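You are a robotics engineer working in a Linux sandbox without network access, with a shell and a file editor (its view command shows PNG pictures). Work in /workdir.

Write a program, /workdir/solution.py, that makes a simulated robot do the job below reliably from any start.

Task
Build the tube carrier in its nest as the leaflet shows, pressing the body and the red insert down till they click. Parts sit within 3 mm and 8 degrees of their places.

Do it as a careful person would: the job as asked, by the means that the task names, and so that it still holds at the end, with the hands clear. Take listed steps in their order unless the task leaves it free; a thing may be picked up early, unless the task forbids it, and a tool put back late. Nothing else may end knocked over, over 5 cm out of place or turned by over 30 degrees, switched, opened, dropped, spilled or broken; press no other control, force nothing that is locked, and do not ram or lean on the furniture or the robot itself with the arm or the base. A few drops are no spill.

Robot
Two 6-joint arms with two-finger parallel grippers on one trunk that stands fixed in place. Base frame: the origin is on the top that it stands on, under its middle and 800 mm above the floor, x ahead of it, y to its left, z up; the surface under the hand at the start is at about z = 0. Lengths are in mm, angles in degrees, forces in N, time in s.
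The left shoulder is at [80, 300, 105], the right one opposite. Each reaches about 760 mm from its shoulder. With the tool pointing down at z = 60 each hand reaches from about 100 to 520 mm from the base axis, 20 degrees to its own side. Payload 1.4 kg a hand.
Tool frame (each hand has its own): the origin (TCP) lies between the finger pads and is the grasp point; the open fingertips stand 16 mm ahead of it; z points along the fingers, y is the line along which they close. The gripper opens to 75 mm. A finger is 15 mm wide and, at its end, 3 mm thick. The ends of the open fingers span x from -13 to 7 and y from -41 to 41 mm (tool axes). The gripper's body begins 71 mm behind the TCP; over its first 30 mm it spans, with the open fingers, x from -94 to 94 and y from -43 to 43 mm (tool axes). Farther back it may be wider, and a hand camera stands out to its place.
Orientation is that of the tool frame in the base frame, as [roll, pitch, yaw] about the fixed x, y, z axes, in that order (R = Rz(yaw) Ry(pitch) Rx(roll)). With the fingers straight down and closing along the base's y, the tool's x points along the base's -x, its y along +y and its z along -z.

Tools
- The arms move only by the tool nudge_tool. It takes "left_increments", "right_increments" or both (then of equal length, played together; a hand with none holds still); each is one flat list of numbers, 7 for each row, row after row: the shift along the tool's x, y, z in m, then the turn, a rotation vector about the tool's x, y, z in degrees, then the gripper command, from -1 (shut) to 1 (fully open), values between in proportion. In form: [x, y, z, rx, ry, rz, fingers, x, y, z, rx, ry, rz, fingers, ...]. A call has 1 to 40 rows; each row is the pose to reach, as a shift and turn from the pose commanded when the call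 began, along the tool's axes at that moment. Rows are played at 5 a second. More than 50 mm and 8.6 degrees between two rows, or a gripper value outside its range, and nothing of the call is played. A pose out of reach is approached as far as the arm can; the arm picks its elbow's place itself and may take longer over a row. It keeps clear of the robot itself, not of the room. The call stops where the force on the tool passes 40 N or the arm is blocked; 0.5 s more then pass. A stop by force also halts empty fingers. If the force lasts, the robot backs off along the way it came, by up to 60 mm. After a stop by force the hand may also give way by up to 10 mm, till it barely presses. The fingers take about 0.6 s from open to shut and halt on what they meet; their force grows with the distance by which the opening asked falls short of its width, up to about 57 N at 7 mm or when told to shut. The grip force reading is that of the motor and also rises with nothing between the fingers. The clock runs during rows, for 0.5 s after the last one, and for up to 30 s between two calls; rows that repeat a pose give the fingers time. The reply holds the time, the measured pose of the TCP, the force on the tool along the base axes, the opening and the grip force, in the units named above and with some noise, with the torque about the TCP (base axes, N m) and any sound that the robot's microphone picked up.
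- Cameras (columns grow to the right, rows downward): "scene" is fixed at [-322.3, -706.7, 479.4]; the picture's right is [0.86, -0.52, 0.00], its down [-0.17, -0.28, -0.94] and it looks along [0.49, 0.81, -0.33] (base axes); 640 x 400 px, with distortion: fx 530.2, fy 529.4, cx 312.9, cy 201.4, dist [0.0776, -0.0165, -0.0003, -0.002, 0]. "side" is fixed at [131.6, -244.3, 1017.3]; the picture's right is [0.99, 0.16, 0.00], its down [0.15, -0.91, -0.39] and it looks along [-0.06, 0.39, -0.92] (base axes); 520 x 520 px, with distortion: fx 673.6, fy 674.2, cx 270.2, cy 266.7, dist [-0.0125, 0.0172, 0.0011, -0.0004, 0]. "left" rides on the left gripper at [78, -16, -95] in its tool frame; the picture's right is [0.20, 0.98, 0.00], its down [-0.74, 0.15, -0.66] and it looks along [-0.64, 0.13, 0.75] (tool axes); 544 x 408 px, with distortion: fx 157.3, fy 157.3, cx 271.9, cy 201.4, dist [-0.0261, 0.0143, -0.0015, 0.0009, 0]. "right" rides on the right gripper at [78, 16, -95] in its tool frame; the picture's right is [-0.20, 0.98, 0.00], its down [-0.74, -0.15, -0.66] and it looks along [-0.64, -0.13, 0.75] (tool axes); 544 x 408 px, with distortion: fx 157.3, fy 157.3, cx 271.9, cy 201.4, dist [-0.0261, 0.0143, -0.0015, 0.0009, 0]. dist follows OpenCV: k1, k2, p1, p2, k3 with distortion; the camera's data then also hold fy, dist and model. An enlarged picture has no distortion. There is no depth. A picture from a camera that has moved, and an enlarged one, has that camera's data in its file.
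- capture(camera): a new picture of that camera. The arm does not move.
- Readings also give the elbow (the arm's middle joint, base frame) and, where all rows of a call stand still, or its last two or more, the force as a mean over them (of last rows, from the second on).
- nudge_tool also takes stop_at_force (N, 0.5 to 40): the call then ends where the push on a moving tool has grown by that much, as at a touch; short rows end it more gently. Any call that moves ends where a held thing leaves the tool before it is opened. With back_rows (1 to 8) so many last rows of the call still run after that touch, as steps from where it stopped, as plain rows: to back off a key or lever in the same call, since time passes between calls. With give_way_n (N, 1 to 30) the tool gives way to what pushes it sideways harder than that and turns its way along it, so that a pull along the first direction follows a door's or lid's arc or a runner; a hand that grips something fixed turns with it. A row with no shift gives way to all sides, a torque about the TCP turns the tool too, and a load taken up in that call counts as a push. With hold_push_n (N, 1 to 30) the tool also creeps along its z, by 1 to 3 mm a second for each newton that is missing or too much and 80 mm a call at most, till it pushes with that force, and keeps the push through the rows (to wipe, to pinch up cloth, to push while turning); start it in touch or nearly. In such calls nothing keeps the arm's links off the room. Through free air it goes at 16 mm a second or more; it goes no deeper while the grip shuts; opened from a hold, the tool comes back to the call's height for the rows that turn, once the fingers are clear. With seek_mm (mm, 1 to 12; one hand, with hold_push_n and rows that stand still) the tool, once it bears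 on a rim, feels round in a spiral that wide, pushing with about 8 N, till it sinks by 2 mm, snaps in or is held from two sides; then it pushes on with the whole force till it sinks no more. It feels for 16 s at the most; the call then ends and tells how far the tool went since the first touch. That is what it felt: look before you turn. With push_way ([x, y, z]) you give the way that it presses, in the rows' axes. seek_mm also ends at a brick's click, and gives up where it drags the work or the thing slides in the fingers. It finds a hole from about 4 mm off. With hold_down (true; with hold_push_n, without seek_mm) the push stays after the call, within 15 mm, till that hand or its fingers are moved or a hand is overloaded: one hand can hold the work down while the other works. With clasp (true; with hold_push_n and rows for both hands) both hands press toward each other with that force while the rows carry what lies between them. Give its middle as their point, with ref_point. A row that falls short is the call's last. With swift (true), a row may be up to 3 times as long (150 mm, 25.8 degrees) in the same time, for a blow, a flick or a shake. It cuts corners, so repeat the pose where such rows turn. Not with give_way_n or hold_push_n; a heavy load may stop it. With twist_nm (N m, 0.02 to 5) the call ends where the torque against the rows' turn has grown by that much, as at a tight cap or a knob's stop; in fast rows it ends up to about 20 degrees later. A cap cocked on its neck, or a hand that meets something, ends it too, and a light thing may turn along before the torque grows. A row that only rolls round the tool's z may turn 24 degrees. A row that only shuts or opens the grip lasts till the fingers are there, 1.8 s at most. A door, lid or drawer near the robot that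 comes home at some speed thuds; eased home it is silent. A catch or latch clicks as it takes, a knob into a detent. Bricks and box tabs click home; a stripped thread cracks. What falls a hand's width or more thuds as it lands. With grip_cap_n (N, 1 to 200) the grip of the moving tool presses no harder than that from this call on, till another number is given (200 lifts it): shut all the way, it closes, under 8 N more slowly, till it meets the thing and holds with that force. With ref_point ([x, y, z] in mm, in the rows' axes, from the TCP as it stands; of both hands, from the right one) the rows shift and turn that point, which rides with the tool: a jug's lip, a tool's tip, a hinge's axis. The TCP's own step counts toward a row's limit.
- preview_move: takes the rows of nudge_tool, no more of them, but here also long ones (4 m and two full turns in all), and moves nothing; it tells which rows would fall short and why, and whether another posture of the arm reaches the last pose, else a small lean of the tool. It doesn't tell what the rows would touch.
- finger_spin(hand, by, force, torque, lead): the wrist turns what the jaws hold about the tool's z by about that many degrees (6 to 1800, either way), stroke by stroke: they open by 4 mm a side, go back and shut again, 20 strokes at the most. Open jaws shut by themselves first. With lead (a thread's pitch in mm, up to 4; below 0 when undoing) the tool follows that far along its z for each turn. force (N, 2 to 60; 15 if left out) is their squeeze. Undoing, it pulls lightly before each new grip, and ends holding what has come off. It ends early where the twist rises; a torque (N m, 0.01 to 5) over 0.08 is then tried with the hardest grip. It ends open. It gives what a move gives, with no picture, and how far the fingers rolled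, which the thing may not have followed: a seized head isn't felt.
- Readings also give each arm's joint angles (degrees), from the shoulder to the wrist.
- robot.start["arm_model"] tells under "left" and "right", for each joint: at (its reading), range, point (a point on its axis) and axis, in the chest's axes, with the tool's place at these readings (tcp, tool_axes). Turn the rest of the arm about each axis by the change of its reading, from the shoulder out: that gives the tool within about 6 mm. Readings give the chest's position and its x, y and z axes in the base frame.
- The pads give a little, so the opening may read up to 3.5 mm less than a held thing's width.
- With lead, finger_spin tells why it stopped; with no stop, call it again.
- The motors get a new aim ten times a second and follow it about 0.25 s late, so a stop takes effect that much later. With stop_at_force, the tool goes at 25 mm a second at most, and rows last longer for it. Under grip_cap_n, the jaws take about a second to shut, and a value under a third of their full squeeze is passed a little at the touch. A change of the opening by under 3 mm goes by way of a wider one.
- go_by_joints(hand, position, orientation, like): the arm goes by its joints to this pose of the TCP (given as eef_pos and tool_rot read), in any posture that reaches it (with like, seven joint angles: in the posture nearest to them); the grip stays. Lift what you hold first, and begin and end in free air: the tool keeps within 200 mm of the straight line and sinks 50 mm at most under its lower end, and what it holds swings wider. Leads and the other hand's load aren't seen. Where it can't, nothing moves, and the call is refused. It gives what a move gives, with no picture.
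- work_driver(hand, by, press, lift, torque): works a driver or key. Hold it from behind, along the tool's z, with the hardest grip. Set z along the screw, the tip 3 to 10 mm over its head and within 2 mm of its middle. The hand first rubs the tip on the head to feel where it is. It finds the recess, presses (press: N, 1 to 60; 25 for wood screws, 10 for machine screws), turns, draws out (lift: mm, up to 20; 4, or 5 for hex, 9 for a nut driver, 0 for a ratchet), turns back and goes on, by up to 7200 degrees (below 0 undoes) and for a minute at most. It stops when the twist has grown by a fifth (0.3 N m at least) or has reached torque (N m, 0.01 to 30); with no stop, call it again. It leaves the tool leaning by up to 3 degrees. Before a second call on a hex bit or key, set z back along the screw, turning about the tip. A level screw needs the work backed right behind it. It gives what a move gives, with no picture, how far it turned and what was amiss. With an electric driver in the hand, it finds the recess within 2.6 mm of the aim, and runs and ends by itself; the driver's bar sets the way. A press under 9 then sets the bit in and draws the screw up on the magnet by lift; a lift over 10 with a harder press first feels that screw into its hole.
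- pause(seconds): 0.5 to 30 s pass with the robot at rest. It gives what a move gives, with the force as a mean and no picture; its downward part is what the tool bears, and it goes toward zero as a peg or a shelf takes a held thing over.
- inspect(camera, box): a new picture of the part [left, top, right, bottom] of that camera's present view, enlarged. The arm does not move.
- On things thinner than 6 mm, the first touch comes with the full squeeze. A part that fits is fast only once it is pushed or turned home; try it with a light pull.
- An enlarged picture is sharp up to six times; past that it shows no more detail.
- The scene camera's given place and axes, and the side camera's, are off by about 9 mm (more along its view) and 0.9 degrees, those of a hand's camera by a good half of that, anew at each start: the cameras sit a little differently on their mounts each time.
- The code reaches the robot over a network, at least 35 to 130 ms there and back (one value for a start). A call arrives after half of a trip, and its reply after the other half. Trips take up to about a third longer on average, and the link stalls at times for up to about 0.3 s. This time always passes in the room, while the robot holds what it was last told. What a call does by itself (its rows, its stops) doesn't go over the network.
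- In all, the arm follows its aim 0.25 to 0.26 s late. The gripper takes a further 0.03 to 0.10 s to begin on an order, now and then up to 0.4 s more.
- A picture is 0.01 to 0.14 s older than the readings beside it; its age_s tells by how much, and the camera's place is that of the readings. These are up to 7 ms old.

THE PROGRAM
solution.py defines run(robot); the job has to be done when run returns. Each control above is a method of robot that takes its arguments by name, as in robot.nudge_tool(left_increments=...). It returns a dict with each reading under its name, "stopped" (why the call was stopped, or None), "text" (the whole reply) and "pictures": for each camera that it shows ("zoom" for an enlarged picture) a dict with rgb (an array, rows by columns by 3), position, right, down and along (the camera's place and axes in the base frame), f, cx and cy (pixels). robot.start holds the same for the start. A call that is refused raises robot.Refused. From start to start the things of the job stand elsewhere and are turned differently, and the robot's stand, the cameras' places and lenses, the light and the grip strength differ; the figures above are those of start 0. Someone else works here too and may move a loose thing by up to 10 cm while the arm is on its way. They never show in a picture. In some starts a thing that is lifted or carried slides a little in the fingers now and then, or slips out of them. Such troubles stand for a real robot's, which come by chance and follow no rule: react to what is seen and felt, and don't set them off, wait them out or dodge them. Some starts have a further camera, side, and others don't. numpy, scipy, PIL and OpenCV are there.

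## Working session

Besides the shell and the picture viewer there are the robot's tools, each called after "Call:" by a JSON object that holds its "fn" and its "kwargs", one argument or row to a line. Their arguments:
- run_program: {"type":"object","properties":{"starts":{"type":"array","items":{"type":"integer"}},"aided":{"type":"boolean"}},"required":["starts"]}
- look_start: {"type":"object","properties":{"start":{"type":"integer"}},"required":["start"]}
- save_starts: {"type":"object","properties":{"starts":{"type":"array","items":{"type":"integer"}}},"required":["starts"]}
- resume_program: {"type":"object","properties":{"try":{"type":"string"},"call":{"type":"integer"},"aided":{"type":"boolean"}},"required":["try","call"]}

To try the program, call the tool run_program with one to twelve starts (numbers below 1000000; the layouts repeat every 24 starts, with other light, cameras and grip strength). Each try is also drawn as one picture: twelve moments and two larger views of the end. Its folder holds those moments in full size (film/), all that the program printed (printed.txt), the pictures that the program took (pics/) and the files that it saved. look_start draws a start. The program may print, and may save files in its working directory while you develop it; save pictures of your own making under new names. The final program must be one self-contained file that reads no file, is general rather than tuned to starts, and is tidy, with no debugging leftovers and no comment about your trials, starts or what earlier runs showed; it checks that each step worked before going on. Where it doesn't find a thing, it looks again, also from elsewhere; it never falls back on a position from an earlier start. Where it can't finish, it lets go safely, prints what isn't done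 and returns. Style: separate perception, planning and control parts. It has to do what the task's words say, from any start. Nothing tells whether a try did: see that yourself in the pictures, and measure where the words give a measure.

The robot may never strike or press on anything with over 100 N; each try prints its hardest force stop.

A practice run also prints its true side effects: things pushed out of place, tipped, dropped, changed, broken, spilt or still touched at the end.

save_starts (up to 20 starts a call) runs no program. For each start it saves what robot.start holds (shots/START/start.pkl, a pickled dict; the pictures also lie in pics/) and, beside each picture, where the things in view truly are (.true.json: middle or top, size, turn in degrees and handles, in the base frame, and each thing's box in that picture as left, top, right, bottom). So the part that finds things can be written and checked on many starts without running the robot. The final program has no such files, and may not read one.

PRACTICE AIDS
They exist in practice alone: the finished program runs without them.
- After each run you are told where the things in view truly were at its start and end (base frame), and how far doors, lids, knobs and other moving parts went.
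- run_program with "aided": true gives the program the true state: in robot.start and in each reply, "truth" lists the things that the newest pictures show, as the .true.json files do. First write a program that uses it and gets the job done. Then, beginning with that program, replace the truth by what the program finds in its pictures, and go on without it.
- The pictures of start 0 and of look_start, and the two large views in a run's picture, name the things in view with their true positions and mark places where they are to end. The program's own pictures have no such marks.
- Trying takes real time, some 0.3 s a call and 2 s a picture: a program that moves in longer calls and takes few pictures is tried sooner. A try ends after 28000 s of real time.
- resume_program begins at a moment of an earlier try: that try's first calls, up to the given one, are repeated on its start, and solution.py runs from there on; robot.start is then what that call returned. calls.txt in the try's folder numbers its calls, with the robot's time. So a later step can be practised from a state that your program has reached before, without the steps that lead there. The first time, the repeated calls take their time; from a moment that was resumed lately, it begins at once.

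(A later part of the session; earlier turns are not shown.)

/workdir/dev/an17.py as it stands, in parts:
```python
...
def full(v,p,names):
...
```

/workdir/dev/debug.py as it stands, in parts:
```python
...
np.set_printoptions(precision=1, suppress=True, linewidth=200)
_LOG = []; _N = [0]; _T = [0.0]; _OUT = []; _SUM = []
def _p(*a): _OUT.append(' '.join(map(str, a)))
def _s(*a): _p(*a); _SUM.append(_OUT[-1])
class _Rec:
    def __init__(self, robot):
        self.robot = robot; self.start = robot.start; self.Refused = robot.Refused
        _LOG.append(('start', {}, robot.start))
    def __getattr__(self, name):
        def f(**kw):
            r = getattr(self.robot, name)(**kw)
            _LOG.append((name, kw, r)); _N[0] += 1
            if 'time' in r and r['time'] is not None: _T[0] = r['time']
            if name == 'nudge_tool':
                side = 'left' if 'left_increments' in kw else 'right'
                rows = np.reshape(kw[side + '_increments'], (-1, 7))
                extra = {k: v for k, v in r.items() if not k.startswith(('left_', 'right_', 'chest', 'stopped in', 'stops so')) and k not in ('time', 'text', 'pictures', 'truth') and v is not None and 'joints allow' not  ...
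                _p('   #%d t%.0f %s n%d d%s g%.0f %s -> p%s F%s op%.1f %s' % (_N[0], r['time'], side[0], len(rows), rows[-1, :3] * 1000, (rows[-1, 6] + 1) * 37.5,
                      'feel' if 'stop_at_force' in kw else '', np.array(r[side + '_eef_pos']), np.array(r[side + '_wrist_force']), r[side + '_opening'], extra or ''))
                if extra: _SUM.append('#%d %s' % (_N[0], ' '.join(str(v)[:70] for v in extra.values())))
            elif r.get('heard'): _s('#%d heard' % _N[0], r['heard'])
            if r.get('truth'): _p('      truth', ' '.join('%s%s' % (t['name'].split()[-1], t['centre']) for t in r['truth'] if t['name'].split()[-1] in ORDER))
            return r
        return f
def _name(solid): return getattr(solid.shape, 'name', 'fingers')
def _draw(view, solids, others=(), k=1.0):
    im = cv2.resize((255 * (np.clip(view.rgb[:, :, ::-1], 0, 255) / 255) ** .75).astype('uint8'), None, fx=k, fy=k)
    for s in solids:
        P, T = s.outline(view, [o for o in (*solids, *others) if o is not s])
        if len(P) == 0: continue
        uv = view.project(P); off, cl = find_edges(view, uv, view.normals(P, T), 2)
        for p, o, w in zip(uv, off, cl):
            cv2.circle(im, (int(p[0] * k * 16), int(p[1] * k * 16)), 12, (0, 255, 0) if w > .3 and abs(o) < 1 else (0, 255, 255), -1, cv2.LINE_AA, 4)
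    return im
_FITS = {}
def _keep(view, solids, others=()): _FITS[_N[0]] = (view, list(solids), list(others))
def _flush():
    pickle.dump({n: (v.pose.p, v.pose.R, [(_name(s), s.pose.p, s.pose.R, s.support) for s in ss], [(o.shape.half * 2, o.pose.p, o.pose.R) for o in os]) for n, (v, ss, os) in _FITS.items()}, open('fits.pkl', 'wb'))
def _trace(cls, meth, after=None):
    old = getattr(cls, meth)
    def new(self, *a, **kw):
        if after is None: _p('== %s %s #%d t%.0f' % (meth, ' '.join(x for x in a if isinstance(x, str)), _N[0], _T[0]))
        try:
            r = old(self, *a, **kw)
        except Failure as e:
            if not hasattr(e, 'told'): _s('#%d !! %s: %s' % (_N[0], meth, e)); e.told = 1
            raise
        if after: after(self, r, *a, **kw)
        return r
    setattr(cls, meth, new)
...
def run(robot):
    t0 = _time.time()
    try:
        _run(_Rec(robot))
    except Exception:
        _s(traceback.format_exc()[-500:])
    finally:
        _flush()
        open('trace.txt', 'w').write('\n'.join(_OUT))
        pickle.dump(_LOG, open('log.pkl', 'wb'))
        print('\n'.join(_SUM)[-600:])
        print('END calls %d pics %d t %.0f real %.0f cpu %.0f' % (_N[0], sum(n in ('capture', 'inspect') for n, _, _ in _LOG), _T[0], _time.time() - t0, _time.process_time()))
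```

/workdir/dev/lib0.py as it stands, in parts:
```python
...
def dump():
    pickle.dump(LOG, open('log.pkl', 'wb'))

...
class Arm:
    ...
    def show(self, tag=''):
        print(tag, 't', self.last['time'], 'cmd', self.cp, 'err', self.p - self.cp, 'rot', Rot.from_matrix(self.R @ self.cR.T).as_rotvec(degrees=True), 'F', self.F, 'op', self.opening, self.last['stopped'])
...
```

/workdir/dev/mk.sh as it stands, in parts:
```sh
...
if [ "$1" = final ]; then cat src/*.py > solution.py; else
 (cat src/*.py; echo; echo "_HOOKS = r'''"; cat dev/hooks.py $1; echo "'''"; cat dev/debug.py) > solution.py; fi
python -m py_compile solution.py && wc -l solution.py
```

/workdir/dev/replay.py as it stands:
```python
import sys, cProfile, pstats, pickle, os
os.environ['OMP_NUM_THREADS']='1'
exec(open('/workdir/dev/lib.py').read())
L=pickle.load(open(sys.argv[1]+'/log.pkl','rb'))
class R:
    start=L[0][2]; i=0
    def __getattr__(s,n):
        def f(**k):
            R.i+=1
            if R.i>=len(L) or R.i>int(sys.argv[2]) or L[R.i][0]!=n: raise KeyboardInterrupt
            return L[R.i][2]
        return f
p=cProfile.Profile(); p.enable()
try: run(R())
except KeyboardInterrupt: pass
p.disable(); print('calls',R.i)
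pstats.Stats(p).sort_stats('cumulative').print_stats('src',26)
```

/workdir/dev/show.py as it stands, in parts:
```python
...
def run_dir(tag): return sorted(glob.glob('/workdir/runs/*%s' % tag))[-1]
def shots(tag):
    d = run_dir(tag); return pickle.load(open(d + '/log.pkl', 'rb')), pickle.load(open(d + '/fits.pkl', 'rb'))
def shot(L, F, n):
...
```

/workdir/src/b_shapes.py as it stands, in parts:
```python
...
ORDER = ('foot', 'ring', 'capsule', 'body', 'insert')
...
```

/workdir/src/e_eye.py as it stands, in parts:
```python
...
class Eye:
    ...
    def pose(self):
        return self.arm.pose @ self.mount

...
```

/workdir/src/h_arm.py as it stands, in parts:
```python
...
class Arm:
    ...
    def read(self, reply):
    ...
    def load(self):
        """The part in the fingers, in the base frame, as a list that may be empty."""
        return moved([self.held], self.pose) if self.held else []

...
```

```bash
cd /workdir && awk '/#24[5-9]|#2[5-9][0-9]/' runs/017_start3/trace.txt | cut -c1-260 | head -50
```

```text
   #245 t420 l n2 d[  0.2  -0.2 -20. ] g0  -> p[ 139.5 -119.7   58.2] F[-0.2  0.1 -0.8] op25.6 
  #246 look  || held insert p[-0.5  0.1 37.3] lean[ 0.6 -1. ] sup 0.70
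   #247 t423 l n3 d[ -2.9   3.3 -46.6] g0  -> p[ 141.4 -119.4  104.9] F[ 0.2  1.  -0.8] op25.6 
== place insert #247 t423
   #248 t427 l n17 d[-30.5 -97.6  -9.4] g0  -> p[111.4 -21.6 111.6] F[-0.2  1.4 -0.7] op25.6 
  #249 look nest p[107.8 -19.7   9.6] lean[3.4 4.7] sup 0.87 | foot [-0.3 -0.1  0. ] 0.71 | body [-0.3 -0.1 17. ] 0.83 || held insert p[-0.5  0.1 37.4] lean[ 0.6 -1.2] sup 0.68 at [-0.8 -7.4 64.3] lean [-3.6 -4.6]
== put_in insert #249 t427
   #250 t432 l n2 d[ 9.9  4.4 -0.8] g0  -> p[114.2 -11.3 112.4] F[ 0.3 -2.2  1. ] op25.6 
  #251 look nest p[109.6 -22.   12.7] lean[2.9 5.3] sup 0.91 | foot [-0.3 -0.1  0. ] 0.73 | body [-0.2 -0.1 17. ] 0.86 || held insert p[-0.5  0.2 37.4] lean[ 0.5 -1.2] sup 0.66 at [-1.3  1.5 63.1] lean [ 0.5 -0.5]
   #252 t437 l n1 d[-1.1  1.1  9.9] g0  -> p[115.5 -13.7 106. ] F[ 0.5 -0.1  0.6] op25.6 
   #253 t438 l n1 d[ 0.5 -0.2  3.5] g0  -> p[114.8 -13.2 102.9] F[-0.2  0.1  0.7] op25.6 
  #254 look nest p[109.7 -21.3  12.1] lean[2.7 5.2] sup 0.91 | foot [-0.2 -0.1 -0. ] 0.75 | body [-0.1 -0.1 17. ] 0.85 || held insert p[-0.4  0.2 37.3] lean[ 0.5 -1.3] sup 0.69 at [-0.2 -0.4 54. ] lean [ 0.4 -0. ]
   #255 t443 l n1 d[0.2 0.2 3.5] g0  -> p[114.4 -13.1  98.3] F[ 1.1 -1.4  0.8] op25.6 
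   #256 t444 l n1 d[-0.2  0.1 -1.1] g0  -> p[114.6 -12.6  98. ] F[0.1 0.5 1.2] op25.6 
   #257 t445 l n1 d[-0.6 -0.1 -1.3] g0  -> p[114.1 -12.2  98.3] F[ 0.9  0.6 -0.8] op25.6 
  #258 look nest p[109.4 -20.4  12.3] lean[2.8 5.3] sup 0.88 | foot [-0.2 -0.1 -0. ] 0.74 | body [-0.2 -0.1 17. ] 0.86 || held insert p[-0.4  0.2 37.3] lean[ 0.5 -1.3] sup 0.67 at [-0.3  0.2 49.2] lean [ 0.4 -0.3]
   #259 t450 l n12 d[-0.7  0.8 22.7] g0 feel -> p[114.3 -14.1  95.5] F[-0.5 -0.3 -0.2] op25.6 {'stopped': "stopped in row 9 (left hand): the force on the tool changed by as much as was asked; the commanded pose now lies on the row's line, as far along as the t
  #260 look nest p[109.5 -20.9  12.1] lean[2.7 5.4] sup 0.91 | foot [-0.2 -0.1 -0. ] 0.78 | body [-0.2 -0.2 17. ] 0.90 || held insert p[-0.4  0.2 37.3] lean[ 0.5 -1.3] sup 0.69 at [-0.1 -1.1 46.5] lean [ 0.4 -0.1]
   #261 t455 l n1 d[  0.1  -0.3 -11.5] g0  -> p[115.1 -12.8 103.9] F[-1.   1.1 -1.1] op25.6 
   #262 t456 l n1 d[  0.   -0.8 -10.9] g0  -> p[115.1 -11.9 112.5] F[-0.3  0.4 -0.3] op25.6 
   #263 t457 l n1 d[-0.  -0.1 -2.4] g0  -> p[114.2 -13.1 116.6] F[ 0.5 -2.2 -0.1] op25.6 
   #264 t458 l n1 d[1.  0.9 1.6] g0  -> p[115.1 -12.1 115.1] F[ 1.2 -1.1  0.7] op25.6 
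  #265 look nest p[109.9 -22.6  12.5] lean[2.7 5.2] sup 0.90 | foot [-0.2 -0.1  0. ] 0.74 | body [-0.2 -0.1 17. ] 0.85 || held insert p[-0.4  0.2 37.3] lean[ 0.5 -1.2] sup 0.67 at [-0.7  1.1 66. ] lean [ 0.6 -0.3]
   #266 t463 l n1 d[-0.6  0.9 12.8] g0  -> p[115.5 -13.  104.1] F[-1.   0.8 -0.1] op25.6 
   #267 t464 l n1 d[-0.6 -0.3  1.9] g0  -> p[115.  -13.6 103. ] F[ 0.3  0.5 -0.6] op25.6 
   #268 t464 l n1 d[-0.3 -0.   0.8] g0  -> p[115.7 -13.9 103.2] F[-0.2  0.6  0.3] op25.6 
  #269 look nest p[110.4 -21.3  12.4] lean[2.8 5.3] sup 0.92 | foot [-0.2 -0.1 -0. ] 0.77 | body [-0.2 -0.1 17. ] 0.87 || held insert p[-0.4  0.2 37.3] lean[ 0.5 -1.2] sup 0.70 at [-0.1 -1.3 54. ] lean [0.5 0.1]
   #270 t469 l n1 d[0.8 0.2 3.5] g0  -> p[115.1 -13.9  99.3] F[-0.1 -0.4  0.5] op25.6 
   #271 t470 l n1 d[ 0.5  0.3 -0.4] g0  -> p[115.6 -13.5  99.6] F[-0.1 -0.3 -0.7] op25.6 
  #272 look nest p[110.6 -20.8  12.3] lean[2.7 5.3] sup 0.90 | foot [-0.2 -0.1  0. ] 0.76 | body [-0.2 -0.1 17. ] 0.86 || held insert p[-0.4  0.2 37.3] lean[ 0.5 -1.2] sup 0.66 at [-0.1 -1.  50.4] lean [0.5 0.1]
   #273 t475 l n1 d[0.6 0.1 1. ] g0  -> p[115.1 -12.6  97.6] F[ 0.6  0.1 -0.4] op25.6 
   #274 t476 l n1 d[-0.3  0.1 -1. ] g0  -> p[114.1 -12.3  97.7] F[ 0.7  0.3 -0.7] op25.6 
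   #275 t477 l n1 d[-0.6  0.8 -0.9] g0  -> p[115.7 -12.1  97.6] F[-0.9  0.2  0.3] op25.6 
  #276 look nest p[110.7 -20.   12.1] lean[2.8 5.2] sup 0.91 | foot [-0.2 -0.1 -0. ] 0.77 | body [-0.2 -0.1 17. ] 0.88 || held insert p[-0.4  0.2 37.3] lean[ 0.5 -1.2] sup 0.67 at [-0.2  0.  48.7] lean [ 0.6 -0.2]
   #277 t483 l n12 d[-0.4  0.6 22.2] g0 feel -> p[115.2 -13.   96. ] F[-0.8  0.1  0.5] op25.6 {'stopped': "stopped in row 7 (left hand): the force on the tool changed by as much as was asked; the commanded pose now lies on the row's line, as far along as the t
  #278 look nest p[110.2 -20.8  12. ] lean[2.7 5.3] sup 0.91 | foot [-0.2 -0.1 -0. ] 0.77 | body [-0.2 -0.1 17. ] 0.88 || held insert p[-0.4  0.2 37.3] lean[ 0.6 -1.2] sup 0.67 at [ 0.  -0.2 47.2] lean [0.5 0.1]
   #279 t487 l n1 d[  0.1  -0.3 -10.8] g0  -> p[115.4 -11.4 103.3] F[-0.7  1.3  0.1] op25.6 
   #280 t488 l n1 d[ -0.9  -0.7 -11.4] g0  -> p[117.1 -12.4 114.8] F[-0.4  1.  -1.6] op25.6 
   #281 t489 l n1 d[ 0.8 -0.6  0.1] g0  -> p[116.8 -12.3 115.1] F[-0.5  0.1 -0.8] op25.6 
   #282 t490 l n1 d[ 0.7 -0.4  0.4] g0  -> p[116.5 -12.3 115.2] F[-0.5 -0.4  0.3] op25.6 
  #283 look nest p[109.6 -22.1  12.6] lean[2.8 5.3] sup 0.91 | foot [-0.3 -0.1  0. ] 0.75 | body [-0.2 -0.1 17. ] 0.84 || held insert p[-0.4  0.2 37.3] lean[ 0.5 -1.2] sup 0.66 at [ 0.9  0.2 66. ] lean [ 0.6 -0.1]
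   #284 t495 l n1 d[ 0.1 -0.1 12.9] g0  -> p[115.3 -11.9 102.8] F[ 0.3 -0.7  0.5] op25.6 
   #285 t496 l n1 d[-1.2 -0.5  0.6] g0  -> p[114.9 -12.  102.8] F[ 0.1  0.1 -0.3] op25.6 
   #286 t496 l n1 d[-1.2 -0.3  0.5] g0  -> p[114.4 -13.  102.7] F[-0.2  2.5 -0.8] op25.6 
  #287 look nest p[109.4 -20.8  12.3] lean[2.8 5.2] sup 0.89 | foot [-0.2 -0.1 -0. ] 0.79 | body [-0.2 -0.1 17. ] 0.85 || held insert p[-0.4  0.2 37.3] lean[ 0.6 -1.2] sup 0.69 at [-0.3 -0.6 53.6] lean [ 0.5 -0.1]
   #288 t501 l n1 d[0.3 0.3 3.2] g0  -> p[114.  -15.  100.9] F[ 0.1  0.4 -0.6] op25.6 
   #289 t502 l n1 d[1.6 0.6 1.2] g0  -> p[113.7 -13.8  99.1] F[ 0.4 -1.5  1.3] op25.6 
   #290 t503 l n1 d[ 0.6  0.5 -0.5] g0  -> p[114.5 -13.3  98.3] F[-0.2  0.   0.6] op25.6 
  #291 look nest p[109.8 -20.7  12.5] lean[2.8 5.3] sup 0.89 | foot [-0.2 -0.1 -0. ] 0.77 | body [-0.2 -0.2 17. ] 0.88 || held insert p[-0.4  0.2 37.3] lean[ 0.5 -1.2] sup 0.69 at [-0.4 -0.7 49. ] lean [ 0.5 -0.1]
   #292 t509 l n12 d[ 0.2  1.  22.5] g0 feel -> p[113.7 -13.7  77.4] F[ 0.1 -0.1  0.9] op25.6 
```

```bash
cd /workdir && python - <<'E'
import pickle
L=pickle.load(open('runs/017_start3/log.pkl','rb'))
for n in (259,277,292):
    print(n, L[n][2]['text'][:900]); print()
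E
sed -n '/#26[0-9]/,/#28[0-9]/p' runs/017_start4/trace.txt | cut -c1-230 | head -30
```

```text
259 time: 450.4
left_eef_pos: [114.3, -14.1, 95.5]
left_tool_rot: [-174.9, 4.2, 98.7]
left_wrist_force: [-0.5, -0.3, -0.2]
left_moment: [0.02, -0.01, 0.02]
left_opening: 25.6
left_grip_force: 33.9
left_joint angles: [77.8, 16.4, 0.0, 92.0, 67.7, 84.6, -3.4]
left_elbow: [81.6, 205.9, 357.0]
right_eef_pos: [305.7, -296.9, 123.7]
right_tool_rot: [179.8, -1.6, -179.9]
right_wrist_force: [-0.2, -0.3, -0.7]
right_moment: [0.0, 0.0, -0.03]
right_opening: 74.9
right_grip_force: 0.1
right_joint angles: [0.5, 5.3, 0.0, 99.7, 76.7, 89.8, 0.4]
right_elbow: [103.8, -300.5, 369.5]
left joints allow a turn about the tool's z of: [120.0, -120.0]
chest position: [0.1, -0.0, 105.1]
chest axes: [[1.0, 0.0, 0.0], [0.0, 1.0, 0.0], [0.0, 0.0, 1.0]]
stopped in row 9 (left hand): the force on the tool changed by as much as was asked; the commanded pose now lies on the row's line, as far along as the tool got

277 time: 482.6
left_eef_pos: [115.2, -13.0, 96.0]
left_tool_rot: [-174.7, 4.2, 99.0]
left_wrist_force: [-0.8, 0.1, 0.5]
left_moment: [-0.01, 0.04, -0.01]
left_opening: 25.6
left_grip_force: 33.9
left_joint angles: [77.6, 16.2, 0.0, 92.2, 67.7, 84.5, -3.5]
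left_elbow: [80.9, 208.1, 360.0]
right_eef_pos: [305.7, -296.9, 123.7]
right_tool_rot: [179.8, -1.6, -179.9]
right_wrist_force: [0.9, 0.5, -0.5]
right_moment: [-0.01, -0.03, -0.01]
right_opening: 74.9
right_grip_force: 0.1
right_joint angles: [0.5, 5.3, 0.0, 99.7, 76.7, 89.8, 0.4]
right_elbow: [103.8, -300.5, 369.5]
left joints allow a turn about the tool's z of: [120.0, -120.0]
chest position: [0.1, -0.0, 105.1]
chest axes: [[1.0, 0.0, 0.0], [0.0, 1.0, 0.0], [0.0, 0.0, 1.0]]
stopped in row 7 (left hand): the force on the tool changed by as much as was asked; the commanded pose now lies on the row's line, as far along as the tool got

292 time: 509.3
left_eef_pos: [113.7, -13.7, 77.4]
left_tool_rot: [-174.7, 4.3, 99.0]
left_wrist_force: [0.1, -0.1, 0.9]
left_moment: [0.04, -0.02, 0.01]
left_opening: 25.6
left_grip_force: 33.8
left_joint angles: [77.8, 16.7, 0.0, 95.7, 63.6, 84.5, -3.2]
left_elbow: [78.4, 205.5, 358.2]
right_eef_pos: [305.7, -296.9, 123.7]
right_tool_rot: [179.8, -1.6, -179.9]
right_wrist_force: [-0.4, -0.4, 0.3]
right_moment: [-0.01, -0.03, -0.02]
right_opening: 74.9
right_grip_force: 0.0
right_joint angles: [0.5, 5.3, 0.0, 99.7, 76.7, 89.8, 0.4]
right_elbow: [103.8, -300.5, 369.5]
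left joints allow a turn about the tool's z of: [120.0, -120.0]
chest position: [0.1, -0.0, 105.1]
chest axes: [[1.0, 0.0, 0.0], [0.0, 1.0, 0.0], [0.0, 0.0, 1.0]]

   #260 t610 l n1 d[ 0.5 -0.6  0.1] g0  -> p[181.2 155.1 113.3] F[-1.  -0.2  0.1] op25.9 
   #261 t611 l n1 d[ 0.4 -0.4  0.2] g0  -> p[181.1 155.2 113.2] F[0.  0.3 0.2] op25.9 
  #262 look nest p[176.1 155.2   9.6] lean[2.7 0.3] sup 0.94 | foot [ 0.1 -0.9 -0. ] 0.80 | body [ 0.1 -0.9 17. ] 0.89 || held insert p[-0.3 -0.4 38. ] lean[-0.2  0.2] sup 0.74 at [ 0.5 -1.1 65.7] lean [-0.5  0. ]
   #263 t618 l n1 d[ 0.2 -0.  12.7] g0  -> p[179.6 156.9 101.2] F[ 0.6 -0.3 -0.1] op25.9 
   #264 t620 l n1 d[-1.2 -0.3  0.7] g0  -> p[178.7 156.6 100.3] F[-0.4  0.9  0.2] op25.9 
   #265 t621 l n1 d[-1.4  0.2 -0.2] g0  -> p[180.1 155.3  99.2] F[-0.8 -0.3  0.4] op25.9 
  #266 look nest p[176.6 154.5   9.8] lean[2.7 0.5] sup 0.91 | foot [ 0.2 -0.9 -0. ] 0.85 | body [ 0.2 -0.9 17. ] 0.87 || held insert p[-0.3 -0.3 38.1] lean[-0.2  0.2] sup 0.73 at [-0.6 -0.1 51.4] lean [-0.  -0.4]
   #267 t628 l n1 d[-0.8  0.1  0.9] g0  -> p[180.6 155.1  99. ] F[0.3 0.7 0.4] op25.9 
   #268 t630 l n1 d[-0.5 -0.1  0.7] g0  -> p[180.5 155.   99. ] F[ 0.7 -0.2  0.3] op25.9 
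   #269 t631 l n1 d[-0.4 -0.   0.7] g0  -> p[181.  153.8  97.7] F[-0.1  0.1  0.3] op25.9 
  #270 look nest p[176.6 154.5   9.5] lean[2.7 0.5] sup 0.89 | foot [ 0.2 -0.9 -0. ] 0.84 | body [ 0.2 -0.9 17. ] 0.87 || held insert p[-0.3 -0.3 38. ] lean[-0.2  0.2] sup 0.72 at [ 0.4 -1.6 50.3] lean [-0.1 -0.4]
   #271 t639 l n12 d[ 0.6  0.1 23.8] g0 feel -> p[181.4 152.9  93.3] F[-0.9  1.2  0.3] op25.9 {'stopped': "stopped in row 7 (left hand): the force on the tool changed by as much as was asked; the commanded pose now lies on the row
  #272 look nest p[176.7 154.3   9.4] lean[2.6 0.4] sup 0.94 | foot [ 0.2 -0.9 -0. ] 0.87 | body [ 0.2 -0.9 17. ] 0.88 || held insert p[-0.3 -0.3 38. ] lean[-0.2  0.2] sup 0.72 at [ 1.  -2.4 46. ] lean [-0.2 -0.1]
   #273 t646 l n1 d[ -0.    0.1 -12. ] g0  -> p[182.2 152.8 102.8] F[ 0.1  0.6 -0.9] op25.9 
   #274 t648 l n1 d[  1.3   0.  -10.5] g0  -> p[182.2 153.5 113. ] F[-0.1 -0.1 -1.8] op25.9 
   #275 t649 l n1 d[ 0.6  0.1 -0.3] g0  -> p[182.4 153.8 113.8] F[0.7 0.  0.3] op25.9 
   #276 t651 l n1 d[ 0.7 -0.1  0.5] g0  -> p[182.9 154.  114.1] F[ 0.1 -0.3 -1.4] op25.9 
  #277 look nest p[176.7 155.6   9.9] lean[2.8 0.3] sup 0.93 | foot [ 0.2 -0.9 -0. ] 0.80 | body [ 0.1 -0.9 17. ] 0.89 || held insert p[-0.3 -0.3 38. ] lean[-0.2  0.2] sup 0.74 at [ 1.5 -2.7 66.4] lean [-0.4 -0. ]
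   #278 t657 l n1 d[ 1.4  0.2 13.3] g0  -> p[180.  155.1 101.3] F[ 0.7 -0.9  0.4] op25.9 
   #279 t658 l n1 d[-0.1  0.7  0.5] g0  -> p[180.7 156.  101.3] F[ 0.2  0.4 -0.8] op25.9 
  #280 look nest p[177.  155.2   9.7] lean[2.8 0.4] sup 0.92 | foot [ 0.2 -0.9 -0. ] 0.81 | body [ 0.2 -0.9 17. ] 0.86 || held insert p[-0.3 -0.3 38. ] lean[-0.2  0.2] sup 0.74 at [-0.4 -0.2 53.7] lean [-0.2 -0.2]
```

```bash
cd /workdir && python dev/show.py start3 258 260 278 291 -260 -278 && sed -n '118,124p;253,259p' runs/017_start6/trace.txt | cut -c1-250
```

```text
== finish ring #100 t140
   #101 t143 l n2 d[-0. -0.  0.] g35  -> p[128.5  48.2  43.3] F[0.  0.9 0.3] op34.6 
   #102 t144 l n2 d[ -0.1  -0.4 -30. ] g35  -> p[127.   49.7  69.1] F[ 0.4 -0.9  0.2] op34.6 
  #103 look nest p[131.1  48.2  12.6] lean[-1.3  0.9] sup 0.87 | foot [0.7 0.3 0. ] 0.92 | ring [1.  0.5 9. ] 0.43
#103 check_seat ring False
   #104 t148 l n2 d[ -0.8   0.3 -35.9] g35  -> p[125.7  48.2 106.4] F[-0.3 -0.3  0.3] op34.6 
  #105 look nest p[132.3  48.3  13.4] lean[-1.5  1. ] sup 0.85 | foot [0.8 0.3 0. ] 0.95 | ring [1.4 0.7 9. ] 0.81
== finish capsule #187 t341
   #188 t346 l n2 d[0. 0. 0.] g23  -> p[133.2  48.2  47.7] F[-0.2  1.2  0.1] op22.8 
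   #189 t347 l n2 d[  0.9  -2.3 -29.9] g23  -> p[131.6  52.   73.8] F[ 0.1 -0.5  0.1] op22.8 
  #190 look nest p[131.5  48.9  12.6] lean[-1.3  0.4] sup 0.93 | foot [ 0.8  0.4 -0. ] 0.91 | ring [1.3 0.5 9. ] 0.88 | capsule [1.7 0.6 9. ] 0.42
#190 check_seat capsule False
   #191 t353 l n2 d[  0.5  -1.6 -31.2] g23  -> p[131.2  50.4 104.1] F[-0.5 -1.  -0.2] op22.8 
  #192 look nest p[132.3  49.6  12.7] lean[-1.5  0.3] sup 0.92 | foot [0.8 0.3 0. ] 0.95 | ring [1.4 0.4 9. ] 0.88 | capsule [2.  0.7 9. ] 0.69
```

View /workdir/dev/a.png

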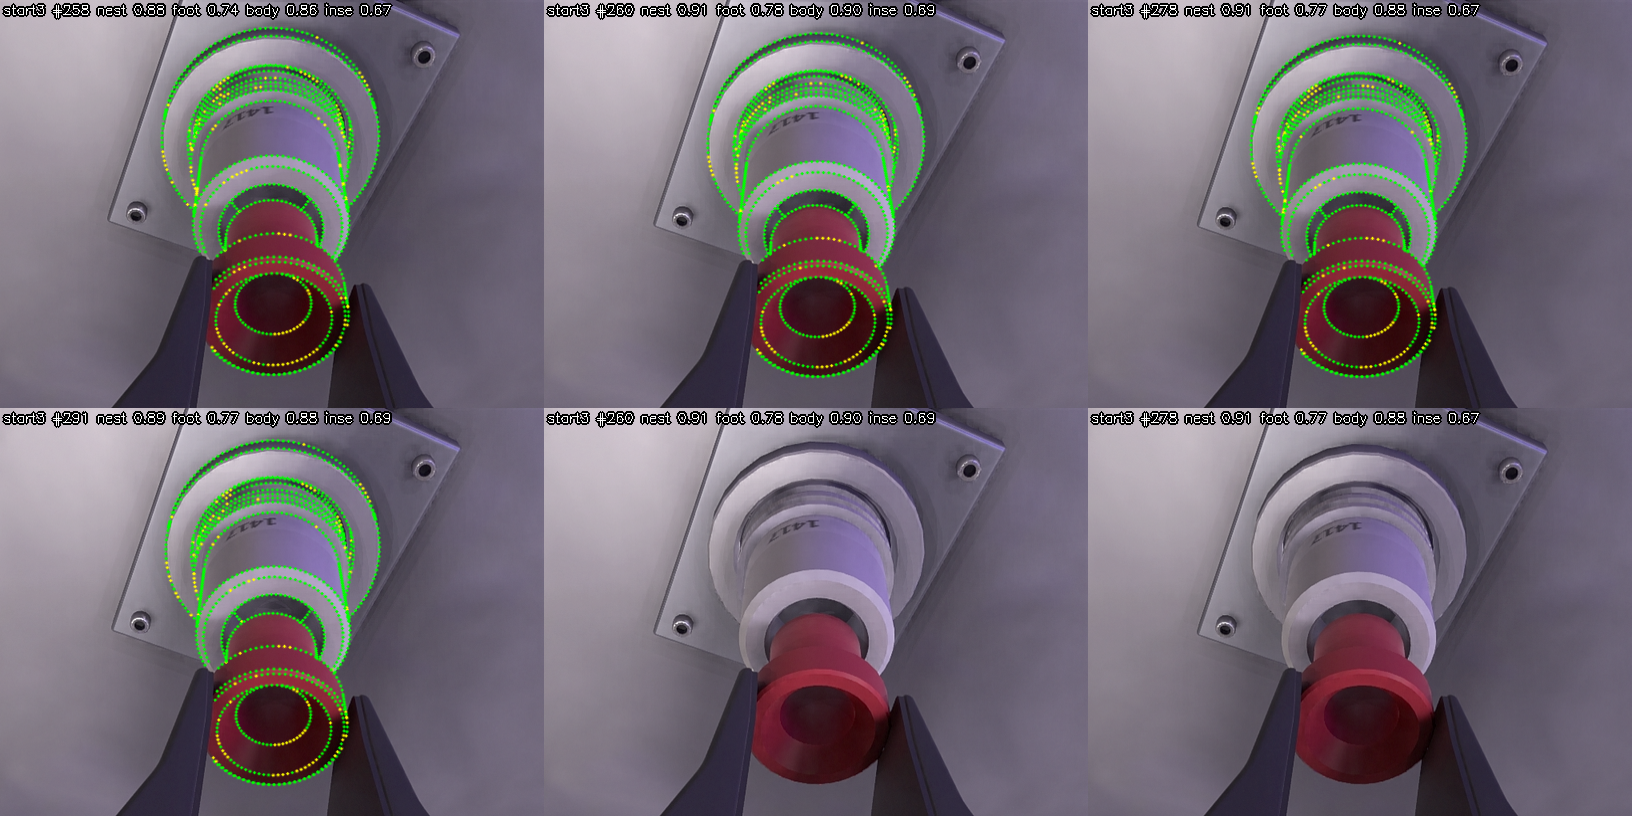

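```bash
cd /workdir && python - <<'E'
import re
s=open('dev/debug.py').read()
s=s.replace("_LOG = []; _N = [0]; _T = [0.0]; _OUT = []; _SUM = []","_N = [0]; _T = [0.0]; _OUT = []; _SUM = []; _PICS = [0]; _BEFORE = []\ndef _log(*a):\n    with open('log.pkl', 'ab') as f: pickle.dump(a, f)")
s=s.replace("        _LOG.append(('start', {}, robot.start))","        _log('start', {}, robot.start)")
s=s.replace("            _LOG.append((name, kw, r)); _N[0] += 1","            _log(name, kw, r); _N[0] += 1; _PICS[0] += name in ('capture', 'inspect')\n            if r.get('truth'): _TRUTH.update({t['name'].split()[-1]: t for t in r['truth']})")
s=s.replace("class _Rec:","_TRUTH = {}\nclass _Rec:")
a=s.index("def _draw("); b=s.index("def _trace(")
s=s[:a]+'''_FITS = {}
def _keep(v, ss, os=()):
    _FITS[_N[0]] = (v.pose.p, v.pose.R, [(_name(s), s.pose.p, s.pose.R, s.support) for s in ss], [(o.shape.half * 2, o.pose.p, o.pose.R) for o in os])
def _flush():
    pickle.dump(_FITS, open('fits.pkl', 'wb'))
'''+s[b:]
s=s.replace("        pickle.dump(_LOG, open('log.pkl', 'wb'))\n","")
s=s.replace("sum(n in ('capture', 'inspect') for n, _, _ in _LOG)","_PICS[0]")
s=s.replace("print('END calls %d pics %d t %.0f real %.0f cpu %.0f' % (_N[0], _PICS[0], _T[0], _time.time() - t0, _time.process_time()))",
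 "import resource\n        print('END calls %d pics %d t %.0f real %.0f cpu %.0f mem %d' % (_N[0], _PICS[0], _T[0], _time.time() - t0, _time.process_time(), resource.getrusage(0).ru_maxrss // 1024))")
open('dev/debug.py','w').write(s)
s=open('dev/show.py').read()
s=s.replace("    d = run_dir(tag); return pickle.load(open(d + '/log.pkl', 'rb')), pickle.load(open(d + '/fits.pkl', 'rb'))",
"    d = run_dir(tag); return read_log(d), pickle.load(open(d + '/fits.pkl', 'rb'))")
open('dev/show.py','w').write(s)
open('dev/lib.py','a').write('''
def read_log(d):
    f = open(d + '/log.pkl', 'rb'); L = []
    try:
        while True: L.append(pickle.load(f))
    except EOFError: pass
    return L[0] if isinstance(L[0], list) else L
''')
s=open('dev/replay.py').read().replace("L=pickle.load(open(sys.argv[1]+'/log.pkl','rb'))","L=read_log(sys.argv[1])")
open('dev/replay.py','w').write(s)
E
cat dev/debug.py | head -30; python - <<'E'
import pickle,glob
L=pickle.load(open('/workdir/runs/009_start0/log.pkl','rb'))
for t in L[0][2]['truth']: print(t)
for k in ('left',): print(L[0][2]['arm_model'][k])
E
```

```text
# ---------------- debugging harness (dev builds only)
import pickle, traceback, time as _time, builtins
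np.set_printoptions(precision=1, suppress=True, linewidth=200)
_N = [0]; _T = [0.0]; _OUT = []; _SUM = []; _PICS = [0]; _BEFORE = []
def _log(*a):
    with open('log.pkl', 'ab') as f: pickle.dump(a, f)
def _p(*a): _OUT.append(' '.join(map(str, a)))
def _s(*a): _p(*a); _SUM.append(_OUT[-1])
_TRUTH = {}
class _Rec:
    def __init__(self, robot):
        self.robot = robot; self.start = robot.start; self.Refused = robot.Refused
        _log('start', {}, robot.start)
    def __getattr__(self, name):
        def f(**kw):
            r = getattr(self.robot, name)(**kw)
            _log(name, kw, r); _N[0] += 1; _PICS[0] += name in ('capture', 'inspect')
            if r.get('truth'): _TRUTH.update({t['name'].split()[-1]: t for t in r['truth']})
            if 'time' in r and r['time'] is not None: _T[0] = r['time']
            if name == 'nudge_tool':
                side = 'left' if 'left_increments' in kw else 'right'
                rows = np.reshape(kw[side + '_increments'], (-1, 7))
                extra = {k: v for k, v in r.items() if not k.startswith(('left_', 'right_', 'chest', 'stopped in', 'stops so')) and k not in ('time', 'text', 'pictures', 'truth') and v is not None and 'joints allow' not in k}
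                _p('   #%d t%.0f %s n%d d%s g%.0f %s -> p%s F%s op%.1f %s' % (_N[0], r['time'], side[0], len(rows), rows[-1, :3] * 1000, (rows[-1, 6] + 1) * 37.5,
                      'feel' if 'stop_at_force' in kw else '', np.array(r[side + '_eef_pos']), np.array(r[side + '_wrist_force']), r[side + '_opening'], extra or ''))
                if extra: _SUM.append('#%d %s' % (_N[0], ' '.join(str(v)[:70] for v in extra.values())))
            elif r.get('heard'): _s('#%d heard' % _N[0], r['heard'])
            if r.get('truth'): _p('      truth', ' '.join('%s%s' % (t['name'].split()[-1], t['centre']) for t in r['truth'] if t['name'].split()[-1] in ORDER))
{'name': 'ribbed carrier foot', 'centre': [171.0, 138.0, 9.0], 'size': [37.0, 37.0, 17.0], 'yaw': -89.0, 'tilt': 0, 'foot_top_z': [0.0, 17.0]}
{'name': 'brass ballast ring', 'centre': [175.0, -8.0, 6.0], 'size': [24.0, 24.0, 12.0], 'yaw': 91.0, 'tilt': 0, 'foot_top_z': [0.0, 12.0]}
{'name': 'blue chip capsule', 'centre': [166.0, -45.0, 6.0], 'size': [12.0, 12.0, 12.0], 'yaw': -113.0, 'tilt': 0, 'foot_top_z': [0.0, 12.0]}
{'name': 'numbered carrier body', 'centre': [37.0, 160.0, 15.0], 'size': [33.0, 33.0, 29.0], 'yaw': -123.0, 'tilt': 0, 'foot_top_z': [0.0, 29.0]}
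{'name': 'red funnel insert', 'centre': [216.0, 235.0, 14.0], 'size': [27.0, 27.0, 28.0], 'yaw': 148.0, 'tilt': 0, 'foot_top_z': [0.0, 28.0]}
{'name': 'red plug', 'centre': [327.0, -327.0, 7.0], 'size': [14.0, 14.0, 52.0], 'yaw': -90.0, 'tilt': 90, 'foot_top_z': [0.0, 14.0]}
{'name': 'carrier leaflet', 'centre': [407.0, 227.0, 133.0], 'size': [420.0, 193.0, 265.0], 'yaw': -92.0, 'tilt': 0, 'foot_top_z': [0.0, 265.0]}
{'name': 'red plug', 'centre': [327.0, -263.0, 7.0], 'size': [14.0, 14.0, 52.0], 'yaw': -90.0, 'tilt': 90, 'foot_top_z': [0.0, 14.0]}
{'name': 'blue plug', 'centre': [327.0, -393.0, 7.0], 'size': [14.0, 14.0, 52.0], 'yaw': -90.0, 'tilt': 90, 'foot_top_z': [0.0, 14.0]}
{'name': 'green plug', 'centre': [327.0, -197.0, 7.0], 'size': [14.0, 14.0, 52.0], 'yaw': -90.0, 'tilt': 90, 'foot_top_z': [0.0, 14.0]}
{'name': 'red lead', 'centre': [200.0, -295.0, 3.0], 'corners': [[117.0, -316.0, 2.0], [303.0, -327.0, 7.0], [303.0, -263.0, 7.0], [120.0, -270.0, 2.0]], 'top_z': 7.0}
{'name': 'green plug', 'centre': [327.0, -133.0, 7.0], 'size': [14.0, 14.0, 52.0], 'yaw': -90.0, 'tilt': 90, 'foot_top_z': [0.0, 14.0]}
{'name': 'green lead', 'centre': [200.0, -165.0, 3.0], 'corners': [[120.0, -189.0, 2.0], [303.0, -197.0, 7.0], [303.0, -133.0, 7.0], [119.0, -146.0, 2.0]], 'top_z': 7.0}
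{'at': [0.48, 4.8, 0.0, 99.29, 77.0, 89.73, 0.48], 'range': [[-148.0, 173.0], [-88.0, 118.0], [0.0, 0.0], [2.0, 175.0], [-88.0, 88.0], [2.0, 178.0], [-118.0, 118.0]], 'point': [[60.0, 300.0, -40.9], [80.0, 299.8, 0.0], [80.0, 299.8, 0.0], [102.1, 299.6, 263.1], [354.3, 297.5, 261.7], [392.4, 297.2, 186.9], [352.2, 297.4, 152.4]], 'axis': [[0.0, 0.0, -1.0], [0.0083, 1.0, 0.0], [0.0, 0.0, 0.0], [0.0083, 1.0, 0.0], [0.0083, 1.0, 0.0], [0.9998, -0.0083, -0.0189], [0.0189, 0.0045, 0.9998]], 'slides': [False, False, False, False, False, False, False], 'tcp': [305.8, 296.8, 22.3], 'tool_axes': [[-0.9998, -0.0002, 0.0189], [-0.0002, 1.0, -0.0045], [-0.0189, -0.0045, -0.9998]]}
```

```bash
cd /workdir && python - <<'E'
import pickle,glob,collections
exec(open('dev/lib.py').read())
im=np.full((1000,760,3),255,np.uint8)
def px(p): return (int(p[0]+200),int(500-p[1]))
names=collections.Counter()
TR={}
for s in range(24):
    L=load(s); T={}
    for n,k,r in L:
        for t in r.get('truth') or []: T[(t['name'],tuple(t['centre']))]=t
    TR[s]=list(T.values())
    for t in T.values():
        nm=t['name'].split()[-1]; names[t['name']]+=1
        if nm in ORDER: cv2.circle(im,px(t['centre']),int(t['size'][0]/2),(0,160,0),1)
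        elif 'nest' in t['name']: cv2.circle(im,px(t['centre']),30,(200,0,0),1)
        elif 'leaflet' in t['name']: pass
        else:
            cv2.circle(im,px(t['centre']),5,(0,0,255),-1); cv2.putText(im,'%s%d'%(nm[:6],s),px(t['centre']),0,.35,(0,0,0))
cv2.circle(im,px((0,0)),50,0,2); cv2.circle(im,px((60,300)),36,0,2); cv2.circle(im,px((60,-300)),36,0,2)
for r in (200,300,400): cv2.circle(im,px((60,300)),r,(180,180,180),1)
cv2.imwrite('dev/a.png',im); print(names)
pickle.dump(TR,open('dev/truths.pkl','wb'))
E
```

```text
Counter({'red plug': 48, 'green plug': 48, 'ribbed carrier foot': 24, 'brass ballast ring': 24, 'blue chip capsule': 24, 'numbered carrier body': 24, 'red funnel insert': 24, 'carrier leaflet': 24, 'blue plug': 24, 'red lead': 24, 'green lead': 24, 'label roll': 1})
```

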